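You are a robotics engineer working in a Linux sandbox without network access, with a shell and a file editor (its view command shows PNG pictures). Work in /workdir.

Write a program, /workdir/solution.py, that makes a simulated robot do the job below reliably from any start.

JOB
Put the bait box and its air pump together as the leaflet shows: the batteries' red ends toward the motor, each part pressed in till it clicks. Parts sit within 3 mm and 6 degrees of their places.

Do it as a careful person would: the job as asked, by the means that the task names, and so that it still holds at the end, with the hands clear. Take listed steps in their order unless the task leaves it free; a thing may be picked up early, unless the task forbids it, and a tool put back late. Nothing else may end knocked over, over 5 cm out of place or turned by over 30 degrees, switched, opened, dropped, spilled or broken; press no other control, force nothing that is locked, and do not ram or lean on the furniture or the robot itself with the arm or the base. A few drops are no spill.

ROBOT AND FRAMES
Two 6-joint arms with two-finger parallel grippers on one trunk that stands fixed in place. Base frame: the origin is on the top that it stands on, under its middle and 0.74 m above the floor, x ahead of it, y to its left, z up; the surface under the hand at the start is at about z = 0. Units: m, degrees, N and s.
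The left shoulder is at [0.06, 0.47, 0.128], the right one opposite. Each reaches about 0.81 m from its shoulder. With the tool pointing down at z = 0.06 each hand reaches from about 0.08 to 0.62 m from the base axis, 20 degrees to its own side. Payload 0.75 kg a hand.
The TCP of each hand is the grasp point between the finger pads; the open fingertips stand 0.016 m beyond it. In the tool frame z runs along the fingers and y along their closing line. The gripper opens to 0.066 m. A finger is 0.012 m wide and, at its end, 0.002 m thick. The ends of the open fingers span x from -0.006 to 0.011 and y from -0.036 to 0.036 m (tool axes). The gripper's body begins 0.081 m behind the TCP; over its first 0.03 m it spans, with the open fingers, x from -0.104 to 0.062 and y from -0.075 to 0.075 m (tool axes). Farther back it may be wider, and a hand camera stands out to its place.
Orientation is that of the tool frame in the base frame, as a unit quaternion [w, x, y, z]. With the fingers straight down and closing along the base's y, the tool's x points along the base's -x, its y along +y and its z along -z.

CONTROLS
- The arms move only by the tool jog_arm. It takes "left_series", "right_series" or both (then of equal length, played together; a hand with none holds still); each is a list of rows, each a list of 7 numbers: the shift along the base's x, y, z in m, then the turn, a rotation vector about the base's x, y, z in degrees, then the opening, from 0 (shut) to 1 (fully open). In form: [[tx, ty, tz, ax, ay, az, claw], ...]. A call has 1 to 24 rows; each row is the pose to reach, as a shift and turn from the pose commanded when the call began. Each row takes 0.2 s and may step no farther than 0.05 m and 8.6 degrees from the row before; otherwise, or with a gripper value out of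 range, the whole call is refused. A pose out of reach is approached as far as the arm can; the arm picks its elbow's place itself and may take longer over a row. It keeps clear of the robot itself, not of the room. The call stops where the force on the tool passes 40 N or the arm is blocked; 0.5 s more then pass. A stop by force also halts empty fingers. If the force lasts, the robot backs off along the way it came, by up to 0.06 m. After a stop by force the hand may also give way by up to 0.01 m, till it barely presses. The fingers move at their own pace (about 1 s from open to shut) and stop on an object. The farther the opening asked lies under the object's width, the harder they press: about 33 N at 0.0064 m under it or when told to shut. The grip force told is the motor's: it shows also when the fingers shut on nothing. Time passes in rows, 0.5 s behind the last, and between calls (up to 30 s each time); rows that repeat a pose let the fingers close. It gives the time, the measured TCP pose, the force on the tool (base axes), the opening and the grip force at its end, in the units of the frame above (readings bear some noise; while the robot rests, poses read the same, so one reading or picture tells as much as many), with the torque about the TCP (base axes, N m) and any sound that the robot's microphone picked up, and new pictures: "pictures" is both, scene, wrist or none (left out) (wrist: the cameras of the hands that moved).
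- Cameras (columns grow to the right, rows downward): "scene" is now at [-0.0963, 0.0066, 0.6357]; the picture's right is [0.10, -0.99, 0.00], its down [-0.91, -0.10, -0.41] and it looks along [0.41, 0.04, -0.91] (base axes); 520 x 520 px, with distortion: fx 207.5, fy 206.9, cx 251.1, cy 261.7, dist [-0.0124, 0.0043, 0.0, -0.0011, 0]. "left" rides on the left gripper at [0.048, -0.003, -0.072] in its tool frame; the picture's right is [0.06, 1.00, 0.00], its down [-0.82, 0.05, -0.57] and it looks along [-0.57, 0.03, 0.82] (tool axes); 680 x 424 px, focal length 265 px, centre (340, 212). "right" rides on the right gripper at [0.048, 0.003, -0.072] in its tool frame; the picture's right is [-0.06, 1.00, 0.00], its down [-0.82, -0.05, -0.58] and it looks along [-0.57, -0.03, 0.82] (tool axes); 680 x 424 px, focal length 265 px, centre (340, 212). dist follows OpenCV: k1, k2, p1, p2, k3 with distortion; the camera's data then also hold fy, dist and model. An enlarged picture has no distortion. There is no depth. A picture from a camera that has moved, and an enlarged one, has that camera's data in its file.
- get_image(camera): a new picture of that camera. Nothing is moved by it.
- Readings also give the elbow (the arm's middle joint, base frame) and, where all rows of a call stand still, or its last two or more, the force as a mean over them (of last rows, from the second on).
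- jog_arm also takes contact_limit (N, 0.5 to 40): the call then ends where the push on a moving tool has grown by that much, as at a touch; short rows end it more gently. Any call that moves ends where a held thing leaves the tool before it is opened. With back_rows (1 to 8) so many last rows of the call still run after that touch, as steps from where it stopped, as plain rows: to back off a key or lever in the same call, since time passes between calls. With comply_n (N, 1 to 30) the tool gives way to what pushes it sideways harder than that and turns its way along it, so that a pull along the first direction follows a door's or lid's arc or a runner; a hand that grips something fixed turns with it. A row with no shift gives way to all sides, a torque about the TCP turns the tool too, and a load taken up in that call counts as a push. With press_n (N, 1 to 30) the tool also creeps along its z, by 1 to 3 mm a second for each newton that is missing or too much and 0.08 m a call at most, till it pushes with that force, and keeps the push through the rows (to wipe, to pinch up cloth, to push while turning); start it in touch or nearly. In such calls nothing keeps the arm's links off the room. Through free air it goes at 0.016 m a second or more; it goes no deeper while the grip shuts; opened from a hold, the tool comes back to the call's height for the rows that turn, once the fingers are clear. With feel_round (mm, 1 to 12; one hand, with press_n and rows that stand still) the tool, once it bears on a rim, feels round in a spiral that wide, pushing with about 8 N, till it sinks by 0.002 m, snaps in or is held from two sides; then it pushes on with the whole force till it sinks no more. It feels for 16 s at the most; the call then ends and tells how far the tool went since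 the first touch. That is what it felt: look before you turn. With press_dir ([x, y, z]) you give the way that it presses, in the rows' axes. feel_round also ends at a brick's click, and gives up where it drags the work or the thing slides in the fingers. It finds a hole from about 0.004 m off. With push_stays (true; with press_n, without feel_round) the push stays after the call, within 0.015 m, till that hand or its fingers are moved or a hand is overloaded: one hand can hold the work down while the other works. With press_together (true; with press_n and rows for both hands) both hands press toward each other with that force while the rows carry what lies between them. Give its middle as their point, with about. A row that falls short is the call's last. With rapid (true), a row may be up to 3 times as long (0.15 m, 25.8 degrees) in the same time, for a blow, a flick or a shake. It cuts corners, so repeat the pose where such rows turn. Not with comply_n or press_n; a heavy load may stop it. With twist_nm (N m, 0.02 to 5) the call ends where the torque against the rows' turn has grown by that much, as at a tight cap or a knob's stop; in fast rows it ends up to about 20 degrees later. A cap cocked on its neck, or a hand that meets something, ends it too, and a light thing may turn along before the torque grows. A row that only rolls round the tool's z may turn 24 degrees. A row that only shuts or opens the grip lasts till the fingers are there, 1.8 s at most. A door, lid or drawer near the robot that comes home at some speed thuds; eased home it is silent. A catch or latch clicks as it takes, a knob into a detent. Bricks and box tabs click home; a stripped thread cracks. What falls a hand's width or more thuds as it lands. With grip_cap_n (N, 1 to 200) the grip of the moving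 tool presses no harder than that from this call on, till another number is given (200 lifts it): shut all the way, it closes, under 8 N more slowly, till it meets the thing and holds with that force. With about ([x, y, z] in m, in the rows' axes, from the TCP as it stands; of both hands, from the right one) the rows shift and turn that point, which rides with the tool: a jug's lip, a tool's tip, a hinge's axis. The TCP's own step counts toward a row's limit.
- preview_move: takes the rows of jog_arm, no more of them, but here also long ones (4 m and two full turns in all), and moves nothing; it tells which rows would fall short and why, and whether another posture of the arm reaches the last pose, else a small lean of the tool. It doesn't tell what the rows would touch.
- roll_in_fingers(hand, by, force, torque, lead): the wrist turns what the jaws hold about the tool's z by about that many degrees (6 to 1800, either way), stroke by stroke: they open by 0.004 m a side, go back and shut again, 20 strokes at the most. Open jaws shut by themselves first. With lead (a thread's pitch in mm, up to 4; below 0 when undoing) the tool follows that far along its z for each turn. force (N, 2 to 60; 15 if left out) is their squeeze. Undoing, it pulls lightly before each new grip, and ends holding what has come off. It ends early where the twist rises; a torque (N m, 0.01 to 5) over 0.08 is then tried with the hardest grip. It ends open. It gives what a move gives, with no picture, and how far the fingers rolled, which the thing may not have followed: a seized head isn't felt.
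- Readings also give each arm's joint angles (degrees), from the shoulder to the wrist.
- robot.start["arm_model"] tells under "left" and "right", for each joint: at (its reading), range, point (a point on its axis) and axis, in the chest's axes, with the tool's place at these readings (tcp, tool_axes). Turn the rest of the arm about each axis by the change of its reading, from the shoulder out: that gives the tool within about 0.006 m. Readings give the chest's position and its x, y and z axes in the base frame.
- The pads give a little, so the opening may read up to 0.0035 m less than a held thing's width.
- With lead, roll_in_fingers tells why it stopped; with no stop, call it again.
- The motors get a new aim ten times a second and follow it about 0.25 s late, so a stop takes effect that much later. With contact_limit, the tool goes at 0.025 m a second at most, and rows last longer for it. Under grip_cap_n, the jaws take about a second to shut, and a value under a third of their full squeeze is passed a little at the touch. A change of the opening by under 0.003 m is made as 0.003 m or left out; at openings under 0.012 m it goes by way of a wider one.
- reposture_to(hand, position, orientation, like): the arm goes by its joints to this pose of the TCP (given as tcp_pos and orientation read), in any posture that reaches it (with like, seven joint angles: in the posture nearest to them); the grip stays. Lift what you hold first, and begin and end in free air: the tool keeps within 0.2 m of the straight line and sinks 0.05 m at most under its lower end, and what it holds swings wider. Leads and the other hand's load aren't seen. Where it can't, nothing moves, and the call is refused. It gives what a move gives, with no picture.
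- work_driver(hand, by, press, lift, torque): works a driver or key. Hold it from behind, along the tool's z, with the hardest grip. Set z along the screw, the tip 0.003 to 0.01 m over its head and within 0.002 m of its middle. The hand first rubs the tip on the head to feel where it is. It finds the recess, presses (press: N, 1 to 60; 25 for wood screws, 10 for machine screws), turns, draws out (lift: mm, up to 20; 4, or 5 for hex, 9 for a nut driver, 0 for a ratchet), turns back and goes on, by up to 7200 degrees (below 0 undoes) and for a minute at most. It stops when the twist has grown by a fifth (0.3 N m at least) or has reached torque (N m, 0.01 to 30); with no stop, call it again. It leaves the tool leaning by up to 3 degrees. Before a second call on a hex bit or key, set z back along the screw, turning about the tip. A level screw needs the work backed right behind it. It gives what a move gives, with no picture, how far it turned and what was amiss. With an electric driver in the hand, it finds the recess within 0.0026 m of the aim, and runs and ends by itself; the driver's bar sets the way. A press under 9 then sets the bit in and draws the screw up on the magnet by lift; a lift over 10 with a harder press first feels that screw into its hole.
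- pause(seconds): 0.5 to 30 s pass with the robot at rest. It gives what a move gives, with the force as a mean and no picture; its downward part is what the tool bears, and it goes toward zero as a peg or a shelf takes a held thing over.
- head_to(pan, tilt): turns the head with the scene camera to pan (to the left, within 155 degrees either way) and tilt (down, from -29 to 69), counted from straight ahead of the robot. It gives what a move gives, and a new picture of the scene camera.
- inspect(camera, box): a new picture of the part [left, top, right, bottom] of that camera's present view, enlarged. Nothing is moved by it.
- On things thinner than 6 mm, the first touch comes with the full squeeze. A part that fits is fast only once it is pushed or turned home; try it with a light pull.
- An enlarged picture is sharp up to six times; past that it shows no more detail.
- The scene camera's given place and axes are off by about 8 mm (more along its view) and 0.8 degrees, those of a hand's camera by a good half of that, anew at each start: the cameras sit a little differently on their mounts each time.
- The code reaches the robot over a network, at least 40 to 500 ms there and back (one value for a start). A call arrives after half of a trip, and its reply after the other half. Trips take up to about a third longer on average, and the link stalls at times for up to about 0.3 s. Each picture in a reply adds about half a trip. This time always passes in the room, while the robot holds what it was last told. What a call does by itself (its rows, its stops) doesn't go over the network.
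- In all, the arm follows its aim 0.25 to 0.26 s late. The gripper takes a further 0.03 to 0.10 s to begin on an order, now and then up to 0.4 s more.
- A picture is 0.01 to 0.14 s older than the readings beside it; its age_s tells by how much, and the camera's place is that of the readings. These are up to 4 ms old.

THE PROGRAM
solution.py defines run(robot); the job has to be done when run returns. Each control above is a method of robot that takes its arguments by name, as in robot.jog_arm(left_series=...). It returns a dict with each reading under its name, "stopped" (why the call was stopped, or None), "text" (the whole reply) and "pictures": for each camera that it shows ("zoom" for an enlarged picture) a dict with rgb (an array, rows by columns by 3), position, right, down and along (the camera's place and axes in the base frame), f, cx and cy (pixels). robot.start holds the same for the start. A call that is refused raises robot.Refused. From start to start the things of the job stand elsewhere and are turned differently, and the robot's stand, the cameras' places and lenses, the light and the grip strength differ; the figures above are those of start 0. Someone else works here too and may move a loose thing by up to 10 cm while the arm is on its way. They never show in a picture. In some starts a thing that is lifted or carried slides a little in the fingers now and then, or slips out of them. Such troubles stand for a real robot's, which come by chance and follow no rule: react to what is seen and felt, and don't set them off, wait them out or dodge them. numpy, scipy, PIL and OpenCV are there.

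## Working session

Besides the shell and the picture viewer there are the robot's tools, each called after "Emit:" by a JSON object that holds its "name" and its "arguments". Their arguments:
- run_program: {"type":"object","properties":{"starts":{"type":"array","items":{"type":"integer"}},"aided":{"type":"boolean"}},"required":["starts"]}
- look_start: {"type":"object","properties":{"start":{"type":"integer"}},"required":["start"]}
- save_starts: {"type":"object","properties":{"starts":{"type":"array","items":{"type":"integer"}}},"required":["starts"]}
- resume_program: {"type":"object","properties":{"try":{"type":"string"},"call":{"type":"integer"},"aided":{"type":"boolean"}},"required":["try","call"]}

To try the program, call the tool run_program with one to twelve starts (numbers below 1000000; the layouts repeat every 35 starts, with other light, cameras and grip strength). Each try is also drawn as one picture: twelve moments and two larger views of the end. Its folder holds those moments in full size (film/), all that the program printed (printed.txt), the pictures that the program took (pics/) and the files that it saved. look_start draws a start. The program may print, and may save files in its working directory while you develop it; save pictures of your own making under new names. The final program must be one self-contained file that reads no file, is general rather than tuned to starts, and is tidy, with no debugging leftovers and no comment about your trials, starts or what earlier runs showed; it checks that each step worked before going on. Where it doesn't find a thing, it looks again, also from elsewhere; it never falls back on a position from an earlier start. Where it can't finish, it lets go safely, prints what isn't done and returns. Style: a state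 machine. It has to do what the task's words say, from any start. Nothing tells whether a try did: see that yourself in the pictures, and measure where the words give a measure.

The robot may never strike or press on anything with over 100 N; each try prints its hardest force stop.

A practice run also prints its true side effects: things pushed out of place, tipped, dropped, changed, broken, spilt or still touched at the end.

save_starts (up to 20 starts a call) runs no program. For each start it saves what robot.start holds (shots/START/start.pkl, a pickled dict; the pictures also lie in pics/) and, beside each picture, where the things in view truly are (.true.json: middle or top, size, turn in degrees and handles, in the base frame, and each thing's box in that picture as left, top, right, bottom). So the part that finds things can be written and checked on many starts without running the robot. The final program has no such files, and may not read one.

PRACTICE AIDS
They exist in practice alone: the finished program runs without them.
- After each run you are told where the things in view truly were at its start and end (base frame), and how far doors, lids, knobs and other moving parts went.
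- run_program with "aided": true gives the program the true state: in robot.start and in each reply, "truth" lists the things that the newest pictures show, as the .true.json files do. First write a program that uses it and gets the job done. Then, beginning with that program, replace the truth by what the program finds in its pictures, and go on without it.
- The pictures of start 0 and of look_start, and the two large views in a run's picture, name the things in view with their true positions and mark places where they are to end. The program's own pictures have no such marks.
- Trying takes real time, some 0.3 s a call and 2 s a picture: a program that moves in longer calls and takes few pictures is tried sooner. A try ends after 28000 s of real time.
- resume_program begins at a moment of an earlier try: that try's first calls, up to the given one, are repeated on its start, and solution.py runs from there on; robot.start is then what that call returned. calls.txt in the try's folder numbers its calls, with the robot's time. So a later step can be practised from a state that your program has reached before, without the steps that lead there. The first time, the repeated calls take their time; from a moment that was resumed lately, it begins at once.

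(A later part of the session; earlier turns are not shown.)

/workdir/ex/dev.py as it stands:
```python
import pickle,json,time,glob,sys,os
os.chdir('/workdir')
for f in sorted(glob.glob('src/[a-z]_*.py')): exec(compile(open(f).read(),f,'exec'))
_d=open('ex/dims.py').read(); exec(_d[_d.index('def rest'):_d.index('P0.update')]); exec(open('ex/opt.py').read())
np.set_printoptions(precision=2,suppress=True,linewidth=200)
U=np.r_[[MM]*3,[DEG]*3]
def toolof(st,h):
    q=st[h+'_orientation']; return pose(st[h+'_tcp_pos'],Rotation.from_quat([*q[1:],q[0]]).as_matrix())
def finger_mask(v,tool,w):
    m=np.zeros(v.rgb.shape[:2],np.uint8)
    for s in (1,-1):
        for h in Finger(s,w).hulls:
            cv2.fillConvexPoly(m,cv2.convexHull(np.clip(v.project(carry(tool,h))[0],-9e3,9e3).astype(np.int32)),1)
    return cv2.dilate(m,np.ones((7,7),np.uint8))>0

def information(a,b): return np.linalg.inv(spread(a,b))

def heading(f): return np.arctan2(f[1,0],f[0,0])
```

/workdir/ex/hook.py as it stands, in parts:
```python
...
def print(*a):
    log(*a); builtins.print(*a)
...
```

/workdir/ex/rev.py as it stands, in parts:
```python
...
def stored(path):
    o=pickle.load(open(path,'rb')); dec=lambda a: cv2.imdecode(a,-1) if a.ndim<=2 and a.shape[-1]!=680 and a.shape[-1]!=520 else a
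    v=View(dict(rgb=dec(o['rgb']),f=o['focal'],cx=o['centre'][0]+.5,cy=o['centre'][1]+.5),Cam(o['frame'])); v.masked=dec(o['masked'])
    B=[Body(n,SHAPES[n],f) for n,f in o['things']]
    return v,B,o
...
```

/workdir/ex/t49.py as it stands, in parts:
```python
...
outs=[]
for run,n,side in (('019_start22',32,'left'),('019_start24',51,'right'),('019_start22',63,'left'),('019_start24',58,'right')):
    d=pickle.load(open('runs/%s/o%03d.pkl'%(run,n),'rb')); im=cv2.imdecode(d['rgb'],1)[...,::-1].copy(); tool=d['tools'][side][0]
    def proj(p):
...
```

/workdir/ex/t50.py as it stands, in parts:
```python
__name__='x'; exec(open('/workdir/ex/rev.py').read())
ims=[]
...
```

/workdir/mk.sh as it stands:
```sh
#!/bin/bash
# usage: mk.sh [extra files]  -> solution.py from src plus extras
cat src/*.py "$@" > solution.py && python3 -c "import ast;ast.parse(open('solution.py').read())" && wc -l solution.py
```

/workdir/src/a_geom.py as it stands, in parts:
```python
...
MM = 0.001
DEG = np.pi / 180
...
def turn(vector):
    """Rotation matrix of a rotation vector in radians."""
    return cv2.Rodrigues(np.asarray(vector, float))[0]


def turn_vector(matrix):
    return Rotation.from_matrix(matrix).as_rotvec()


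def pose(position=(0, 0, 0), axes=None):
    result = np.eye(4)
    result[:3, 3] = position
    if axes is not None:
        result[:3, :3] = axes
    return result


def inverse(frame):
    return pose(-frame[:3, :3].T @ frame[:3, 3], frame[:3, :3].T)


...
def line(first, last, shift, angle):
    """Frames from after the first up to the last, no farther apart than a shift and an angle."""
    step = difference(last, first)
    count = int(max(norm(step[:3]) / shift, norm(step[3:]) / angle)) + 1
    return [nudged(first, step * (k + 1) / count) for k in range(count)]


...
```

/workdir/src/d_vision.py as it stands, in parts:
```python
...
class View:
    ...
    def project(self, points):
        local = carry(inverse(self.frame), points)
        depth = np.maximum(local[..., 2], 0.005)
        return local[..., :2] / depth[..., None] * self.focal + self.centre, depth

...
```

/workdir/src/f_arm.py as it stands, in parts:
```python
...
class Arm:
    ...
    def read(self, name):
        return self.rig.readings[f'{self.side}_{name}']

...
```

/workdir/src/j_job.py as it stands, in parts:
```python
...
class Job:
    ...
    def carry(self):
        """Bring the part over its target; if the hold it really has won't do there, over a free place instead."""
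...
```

View /workdir/v/a.png

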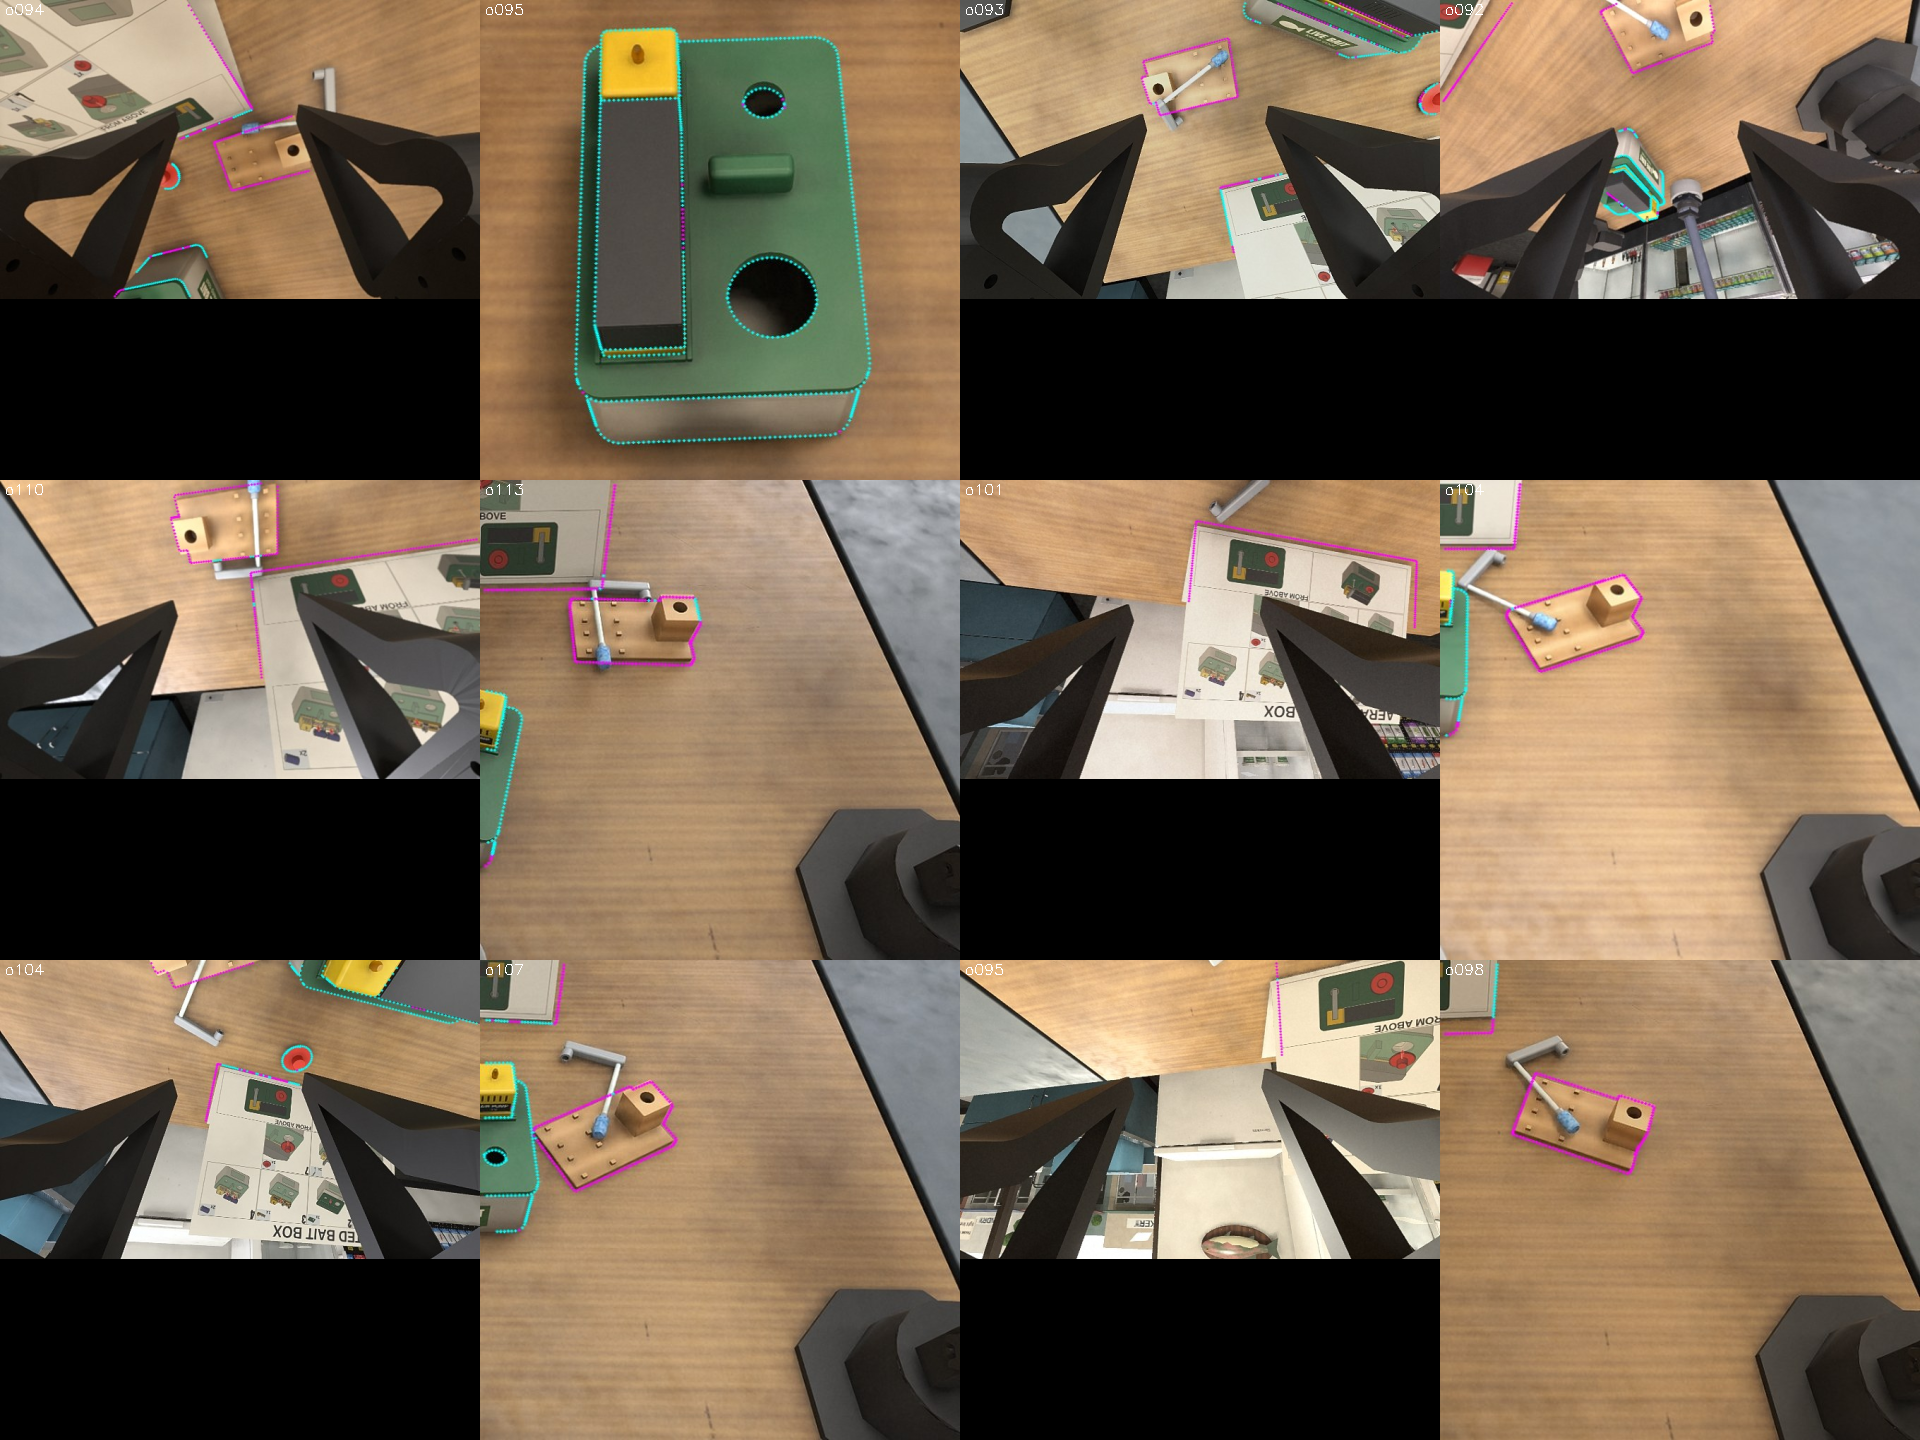

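```bash
cd /workdir && cat > ex/t51.py <<'EOF'
__name__='x'; exec(open('/workdir/ex/rev.py').read())
ims=[]
for run,n,yaw,c in (('019_start24',63,-91,(.336,-.162)),('019_start21',38,-58,(.423,-.197)),('019_start18',86,-104,(.429,-.22)),('020_start42',107,-62,(.353,-.211)),('020_start46',98,-112,(.379,-.236)),('020_start41',104,-69,(.414,-.227))):
    v,B,o=stored('runs/%s/o%03d.pkl'%(run,n)); f=[b for b in B if b.name=='stand'][0].frame
    R=turn(yaw*DEG*Z); t=pose(np.r_[c,0]+R@[.05,0,0],R); print((inverse(t)@f)[:3,3].round(4)/MM, turn_vector((inverse(t)@f)[:3,:3]).round(3)/DEG)
    g=np.stack(np.meshgrid(np.arange(-135,35,.25),np.arange(60,-60,-.25)),-1); P=np.concatenate([g,np.full(g.shape[:2]+(1,),8)],-1)*MM
    px=v.project(carry(f,P))[0].astype(np.float32); im=cv2.remap(v.rgb,px,None,cv2.INTER_CUBIC)[...,::-1].copy()
    for x in range(-120,30,20): cv2.line(im,((x+135)*4,0),((x+135)*4,480),(255,255,0),1); cv2.putText(im,str(x),((x+135)*4,12),0,.4,(0,0,0))
    for y in range(-40,60,20): cv2.line(im,(0,(60-y)*4),(680,(60-y)*4),(255,255,0),1); cv2.putText(im,str(y),(0,(60-y)*4),0,.4,(0,0,0))
    ims.append(im)
cv2.imwrite('v/a.png',np.vstack([np.hstack(ims[:2]),np.hstack(ims[2:4]),np.hstack(ims[4:])]))
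EOF
./mk.sh; python3 ex/t51.py
```

```text
2002 solution.py
[ 5.1  1.7 -1. ] [ 0.23  0.06 -0.  ]
[ 2.8  0.  -1. ] [ 0.57 -0.23 -1.09]
[ 1.4  4.  -1.1] [0.11 0.11 0.23]
[ 5.7  5.6 -1. ] [ 0.34 -0.06 -0.11]
[-1.2  4.1 -0.9] [ 0.17 -0.23 -0.69]
[ 4.3  0.1 -1.3] [ 0.06  0.17 -0.34]
```

```bash
cd /workdir && ls && wc -l src/*.py && cat mk.sh && ls ex | head -100
```

```text
ex
lay.py
mk.sh
mont.py
pics
runs
shots
solution.py
src
src_bak_018
src_bak_019
start0
v
    83 src/a_geom.py
   165 src/b_shape.py
    64 src/c_parts.py
   247 src/d_vision.py
   151 src/e_kin.py
   229 src/f_arm.py
   288 src/g_plan.py
   179 src/h_find.py
   188 src/i_cell.py
   408 src/j_job.py
  2002 total
#!/bin/bash
# usage: mk.sh [extra files]  -> solution.py from src plus extras
cat src/*.py "$@" > solution.py && python3 -c "import ast;ast.parse(open('solution.py').read())" && wc -l solution.py
base.py
cols.py
dev.py
dims.py
drop.py
e1.py
e10.py
e11.py
e2.py
e3.py
e4.py
e5.py
e6.py
e7.py
e8.py
e9.py
hook.py
lg.sh
old_kin.py
opt.py
plan3.py
plan4.py
plan_test.py
plan_test2.py
r1.py
rev.py
snap.py
stall.py
sub.py
t1.py
t10.py
t11.py
t12.py
t13.py
t14.py
t15.py
t16.py
t17.py
t18.py
t19.py
t2.py
t20.py
t21.py
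t22.py
t3.py
t30.py
t31.py
t32.py
t33.py
t4.py
t40.py
t41.py
t42.py
t43.py
t44.py
t45.py
t46.py
t47.py
t48.py
t49.py
t5.py
t50.py
t51.py
t6.py
t7.py
t8.py
t9.py
tile.py
```

```bash
cd /workdir && cat src/a_geom.py src/b_shape.py src/c_parts.py
```

```text
"""Assemble the aerated bait box: lid, pump, batteries, cover, air pipe, hatch plug."""
import itertools
from collections import Counter
from contextlib import suppress
from dataclasses import dataclass, field, replace
from enum import Enum

import cv2
import numpy as np
from scipy.linalg import block_diag
from scipy.spatial.transform import Rotation

MM = 0.001
DEG = np.pi / 180
X, Y, Z = np.eye(3)


# ---------------------------------------------------------------- rigid motions

def turn(vector):
    """Rotation matrix of a rotation vector in radians."""
    return cv2.Rodrigues(np.asarray(vector, float))[0]


def turn_vector(matrix):
    return Rotation.from_matrix(matrix).as_rotvec()


def pose(position=(0, 0, 0), axes=None):
    result = np.eye(4)
    result[:3, 3] = position
    if axes is not None:
        result[:3, :3] = axes
    return result


def inverse(frame):
    return pose(-frame[:3, :3].T @ frame[:3, 3], frame[:3, :3].T)


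def carry(frame, points):
    """The points as a frame carries them, or as each of many frames does."""
    moved = np.asarray(points, float) @ np.swapaxes(frame[..., :3, :3], -1, -2)
    return moved + (frame[:3, 3] if frame.ndim == 2 else frame[..., None, :3, 3])


def shifted(frame, shift):
    return pose(frame[:3, 3] + shift, frame[:3, :3])


def nudged(frame, step):
    """The frame shifted by step[:3] and turned about its own origin by step[3:]."""
    return pose(frame[:3, 3] + step[:3], turn(step[3:]) @ frame[:3, :3])


def difference(frame, origin):
    """The step that nudges origin onto frame."""
    return np.r_[frame[:3, 3] - origin[:3, 3], turn_vector(frame[:3, :3] @ origin[:3, :3].T)]


def line(first, last, shift, angle):
    """Frames from after the first up to the last, no farther apart than a shift and an angle."""
    step = difference(last, first)
    count = int(max(norm(step[:3]) / shift, norm(step[3:]) / angle)) + 1
    return [nudged(first, step * (k + 1) / count) for k in range(count)]


def turned(frames, yaws=range(0, 360, 15)):
    """Each of the frames turned about the vertical by each of the angles, in degrees."""
    return [pose(axes=turn(yaw * DEG * Z)) @ frame for frame in frames for yaw in yaws]


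def norm(vector):
    return np.linalg.norm(vector, axis=-1)


def unit(vector):
    return vector / np.maximum(norm(vector), 1e-12)[..., None]


def spread(shift, rotation):
    """Covariance of a pose from its standard deviations along and about the axes."""
    return np.diag(np.r_[np.broadcast_to(shift, 3), np.broadcast_to(rotation, 3)] ** 2.0)

# ---------------------------------------------------------------- solids and their outlines

GREEN, YELLOW, RED, BLUE, PALE, DARK, WOOD, OTHER, ROBOT = range(9)
NOTHING = -1
VIVID = (GREEN, YELLOW, RED, BLUE)
ALONG_X, ALONG_Y = turn(90 * DEG * Y), turn(-90 * DEG * X)


def past_corner(first, second):
    """Signed distance from a square corner, given the distances beyond its two faces."""
    return np.hypot(np.maximum(first, 0), np.maximum(second, 0)) + np.minimum(np.maximum(first, second), 0)


class Solid:
    """An upright prism on a rounded rectangle, which covers boxes and cylinders; given in mm."""

    def __init__(self, colour, centre, size, corner=0.0, bevel=0.0, axes=None, holes=(), traced=True):
        self.colour, self.holes, self.traced = colour, holes, traced
        self.frame = pose(np.array(centre, float) * MM, axes)
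        self.half = np.array(size, float) * MM / 2
        self.bevel = bevel * MM
        self.corner = max(corner, bevel) * MM
        self.radius, self.corners = norm(self.half), self.shell(1)
        self.planes = self.bounding_planes()

    def bounding_planes(self):
        angles = np.arange(0, 360, 15 if self.corner > 5 * MM else 45 if self.corner > MM else 90) * DEG
        ring = np.c_[np.cos(angles), np.sin(angles), 0 * angles]
        normals = np.vstack([ring, Z, -Z] + ([unit(ring + Z), unit(ring - Z)] if self.bevel > MM else []))
        core = self.half - [self.corner, self.corner, self.bevel]
        reach = np.abs(normals) @ core + norm(normals[:, :2]) * (self.corner - self.bevel) + self.bevel
        normals = normals @ self.frame[:3, :3].T
        return normals, reach + normals @ self.frame[:3, 3]

    def span(self, eye, rays):
        """The distances at which rays from the eye enter and leave the solid's hull."""
        normals, reach = self.planes
        rate = rays @ normals.T
        rate[np.abs(rate) < 1e-9] = 1e-9
        meet = (reach - normals @ eye) / rate
        return np.where(rate < 0, meet, -np.inf).max(1), np.where(rate > 0, meet, np.inf).min(1)

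    def hit(self, eye, rays):
        """The distance along each ray to the solid's surface."""
        offset = self.frame[:3, 3] - eye
        near = offset @ offset - (rays @ offset) ** 2 < self.radius ** 2
        result = np.full(len(rays), np.inf)
        if near.any():
            enter, leave = self.span(eye, rays[near])
            for hole in self.holes:
                first, last = hole.span(eye, rays[near])
                enter = np.where((first <= enter) & (enter < last), last, enter)
            result[near] = np.where((enter < leave) & (enter > 0), enter, np.inf)
        return result

    def distance(self, points):
        """Signed distance of points from the solid's hull."""
        x, y, z = (np.abs(carry(inverse(self.frame), points)) - self.half).T
        return past_corner(past_corner(x + self.corner, y + self.corner) - self.corner, z)

    def shell(self, step):
        """Points spread over the faces of the solid's bounding box."""
        ticks = [np.linspace(-half, half, int(np.ceil(2 * half / step)) + 1) for half in self.half]
        grid = np.array(list(itertools.product(*ticks)))
        return carry(self.frame, grid[(np.abs(grid) > self.half - 1e-6).any(1)])

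    def profile(self, step):
        """Evenly spaced points round the rounded rectangle, with their outward normals."""
        core = self.half[:2] - self.corner
        points, normals = [], []
        for k, signs in enumerate([(1, 1), (-1, 1), (-1, -1), (1, -1)]):
            centre, before = core * signs, core * (signs[1], -signs[0])
            count = int(round(norm(centre - before) / step))
            share = (np.arange(count)[:, None] + 0.5) / max(count, 1)
            facing = np.array([np.cos(k * np.pi / 2), np.sin(k * np.pi / 2)])
            points.append(before + share * (centre - before) + self.corner * facing)
            normals.append(np.tile(facing, (count, 1)))
            count = int(round(self.corner * np.pi / 2 / step))
            angles = (k + (np.arange(count) + 0.5) / max(count, 1)) * np.pi / 2
            normals.append(np.c_[np.cos(angles), np.sin(angles)])
            points.append(centre + self.corner * normals[-1])
        points, normals = np.vstack(points), np.vstack(normals)
        return np.c_[points, 0 * points[:, 0]], np.c_[normals, 0 * points[:, 0]]

    def outline(self, eye, step, hollow=False):
        """Points of the silhouette seen from the eye, with the normals that point off the material."""
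        eye = carry(inverse(self.frame), eye)
        rim, side = self.profile(step)
        side = -side if hollow else side
        points, normals = [], []
        for cap in (Z, -Z):
            spine = rim - self.bevel * side + cap * (self.half[2] - self.bevel)
            sight = eye - spine
            to_side, to_cap = (sight * side).sum(1), sight @ cap
            edge = to_side * to_cap < 0
            normals.append(unit(np.abs(to_cap[edge, None]) * side[edge] + np.abs(to_side[edge, None]) * cap))
            points.append(spine[edge] + self.bevel * normals[-1])
        count = 0 if hollow else int(round(2 * (self.half[2] - self.bevel) / step))
        heights = ((np.arange(count) + 0.5) / max(count, 1) * 2 - 1) * (self.half[2] - self.bevel)
        for signs, way in itertools.product(itertools.product((1, -1), repeat=2), (1, -1)):
            centre = (self.half[:2] - self.corner) * signs
            sight = eye[:2] - centre
            if count and norm(sight) > self.corner:
                angle = np.arctan2(sight[1], sight[0]) + way * np.arccos(self.corner / norm(sight))
                normal = np.array([np.cos(angle), np.sin(angle), 0])
                if (normal[:2] * signs >= 0).all():
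                    points.append(np.r_[centre, 0] + self.corner * normal + heights[:, None] * Z)
                    normals.append(np.tile(normal, (count, 1)))
        return carry(self.frame, np.vstack(points)), np.vstack(normals) @ self.frame[:3, :3].T


def block(colour, xs, ys, zs, **rest):
    spans = np.array([xs, ys, zs], float)
    return Solid(colour, spans.mean(1), np.abs(spans[:, 1] - spans[:, 0]), **rest)


def post(colour, x, y, zs, diameter, **rest):
    return Solid(colour, (x, y, np.mean(zs)), (diameter, diameter, zs[1] - zs[0]), diameter / 2, **rest)


def roller(colour, xs, diameter, **rest):
    return Solid(colour, (np.mean(xs), 0, 0), (diameter, diameter, xs[1] - xs[0]), diameter / 2, axes=ALONG_X, **rest)


@dataclass(eq=False)
class Body:
    """A shape, which is a list of solids, at a pose."""
    name: str
    solids: list
    frame: np.ndarray = field(default_factory=pose)

    def at(self, frame):
        return Body(self.name, self.solids, frame)

    def outline(self, eye, step):
        eye = carry(inverse(self.frame), eye)
        pieces = [(*piece.outline(eye, step, piece is not solid), solid.colour)
                  for solid in self.solids if solid.traced for piece in (solid, *solid.holes) if piece.traced]
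        points, normals = (np.vstack([piece[k] for piece in pieces]) for k in (0, 1))
        colours = np.concatenate([np.full(len(piece[0]), piece[2]) for piece in pieces])
        return carry(self.frame, points), normals @ self.frame[:3, :3].T, colours

    def distance(self, points):
        local = carry(inverse(self.frame), points)
        return np.min([solid.distance(local) for solid in self.solids], axis=0)

    def corners(self):
        return carry(self.frame, np.vstack([solid.corners for solid in self.solids]))

    def shell(self, step=0.014):
        return carry(self.frame, np.vstack([solid.shell(step) for solid in self.solids]))


def cast(bodies, eye, rays):
    """Distance and colour of what each ray from the eye meets first."""
    depth, colour = np.full(len(rays), np.inf), np.full(len(rays), NOTHING)
    for body in bodies:
        origin, local = carry(inverse(body.frame), eye), rays @ body.frame[:3, :3]
        for solid in body.solids:
            hit = solid.hit(origin, local)
            colour[hit < depth] = solid.colour
            depth = np.minimum(depth, hit)
    return depth, colour


# ---------------------------------------------------------------- the parts, in mm

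def cradle(x, wings):
    """A black end wall of a battery bay with its low side walls."""
    return [block(DARK, (x - 1.5, x + 1.5), (-16, 16), (10, 30)),
            *(block(DARK, np.add(wings, x), (side * 13.6, side * 16), (10, 24)) for side in (1, -1))]


SHAPES = {
    'box': [block(PALE, (-100, 100), (-70, 70), (0, 84), corner=14, bevel=4),
            *(block(OTHER, (-66, 66), (68 * side, 70.2 * side), (0, 60), traced=False) for side in (1, -1))],
    'lid': [block(GREEN, (-101, 101), (-71, 71), (7, 14), corner=13,
                  holes=(post(GREEN, -52, -26, (6.99, 14.01), 45), post(GREEN, 61, -28, (6.99, 14.01), 23))),
            block(GREEN, (4, 16), (-40, 2), (11, 38), bevel=3)],
    'pump': [block(YELLOW, (-82, 82), (-20, 20), (0, 10), bevel=2),
             block(YELLOW, (40, 82), (-20, 20), (10, 44), bevel=4),
             post(OTHER, 61, 0, (44, 55), 6, traced=False),
             *cradle(-77, (0, 9.5)), *cradle(-22, (-9.5, 9.5)), *cradle(33, (-9.5, 0))],
    'battery': [roller(OTHER, (-25, -23.4), 25), roller(BLUE, (-23.4, 10.6), 26), roller(RED, (10.6, 21.7), 26),
                roller(OTHER, (21.7, 23), 25), roller(OTHER, (23, 25), 7, traced=False)],
    'cover': [block(DARK, (-60, 60), (-20, 20), (0, 33.5), bevel=0.8)],
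    'plug': [post(RED, 0, 0, (0, 8), 42, bevel=0.6), post(RED, 0, 0, (8, 11), 54, bevel=0.6),
             post(RED, 0, 0, (11, 29), 21.5, bevel=0.6)],
    'pipe': [block(PALE, (-7, 7), (-7, 73), (126, 140), bevel=3), post(PALE, 0, 66, (112, 126), 14),
             post(PALE, 0, 0, (29, 126), 6), post(OTHER, 0, 0, (24, 29), 9, traced=False), post(BLUE, 0, 0, (0, 24), 16)],
    'stand': [block(WOOD, (-120, 20), (-45, 45), (0, 14)), block(WOOD, (-20, 20), (-20, 20), (0, 50))],
    'leaflet': [Solid(PALE, (0, 70, 133), (420, 4, 302), axes=turn(-28 * DEG * X))],
}

HAND = [block(ROBOT, (-22, 26), (-75, 75), (-112, -76)), block(ROBOT, (-104, -22), (-22, 22), (-135, -81)),
        block(ROBOT, (26, 62), (-10, 10), (-92, -62)), block(ROBOT, (-32, 32), (-32, 32), (-215, -112))]
FIXTURES = [Body('pole', [post(ROBOT, 0, 0, (0, 50), 100), Solid(ROBOT, (-85, 0, 210), (64, 64, 440), axes=turn(-22 * DEG * Y))]),
            *(Body('mount', [post(ROBOT, 45, y, (0, 12), 240), post(ROBOT, 60, y, (12, 170), 200)]) for y in (470, -470))]


class Finger:
    """The outline that one fingertip shows to its own hand's camera."""
    traced, holes, colour = True, (), DARK
    CORNERS = np.array([[-17.8, 4.5, -30], [-1.4, 0, 16], [8.4, 0, 16], [8.4, 1.9, 16], [14.7, 14.5, -14]]) * MM
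    HULLS = (np.array([[-1.4, 0, 16], [8.4, 0, 16], [-1.4, 2, 16], [8.4, 2, 16], [-26, 6, -52], [-26, 26, -52],
                       [21, 5, -40], [21, 25, -40]]) * MM,
             np.array([[x, y, z] for x, z in ((20, -37), (27, -47), (30, -54), (27, -61), (10, -60))
                       for y in (5, 26.5)]) * MM)

    def __init__(self, side, opening):
        self.corners, *self.hulls = [(points + opening / 2 * Y) * (1, side, 1) for points in (self.CORNERS, *self.HULLS)]

    def outline(self, eye, step, hollow=False):
        points, normals = [], []
        for first, last in (self.corners[:2], self.corners[1:3], self.corners[3:]):
            share = np.linspace(0.08, 0.92, int(norm(last - first) / step))[:, None]
            points.append(first + share * (last - first))
            normal = unit(np.cross(last - first, points[-1] - eye))
            normals.append(normal * np.sign(normal @ (first - self.corners.mean(0)))[:, None])
        return np.vstack(points), np.vstack(normals)

    def hit(self, eye, rays):
        return np.full(len(rays), np.inf)

    def shell(self):
        tip, root = self.hulls[0][:4], self.hulls[0][[4, 6, 5, 7]]
        return np.vstack([tip + share * (root - tip) for share in np.linspace(0, 1.2, 10)])
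```

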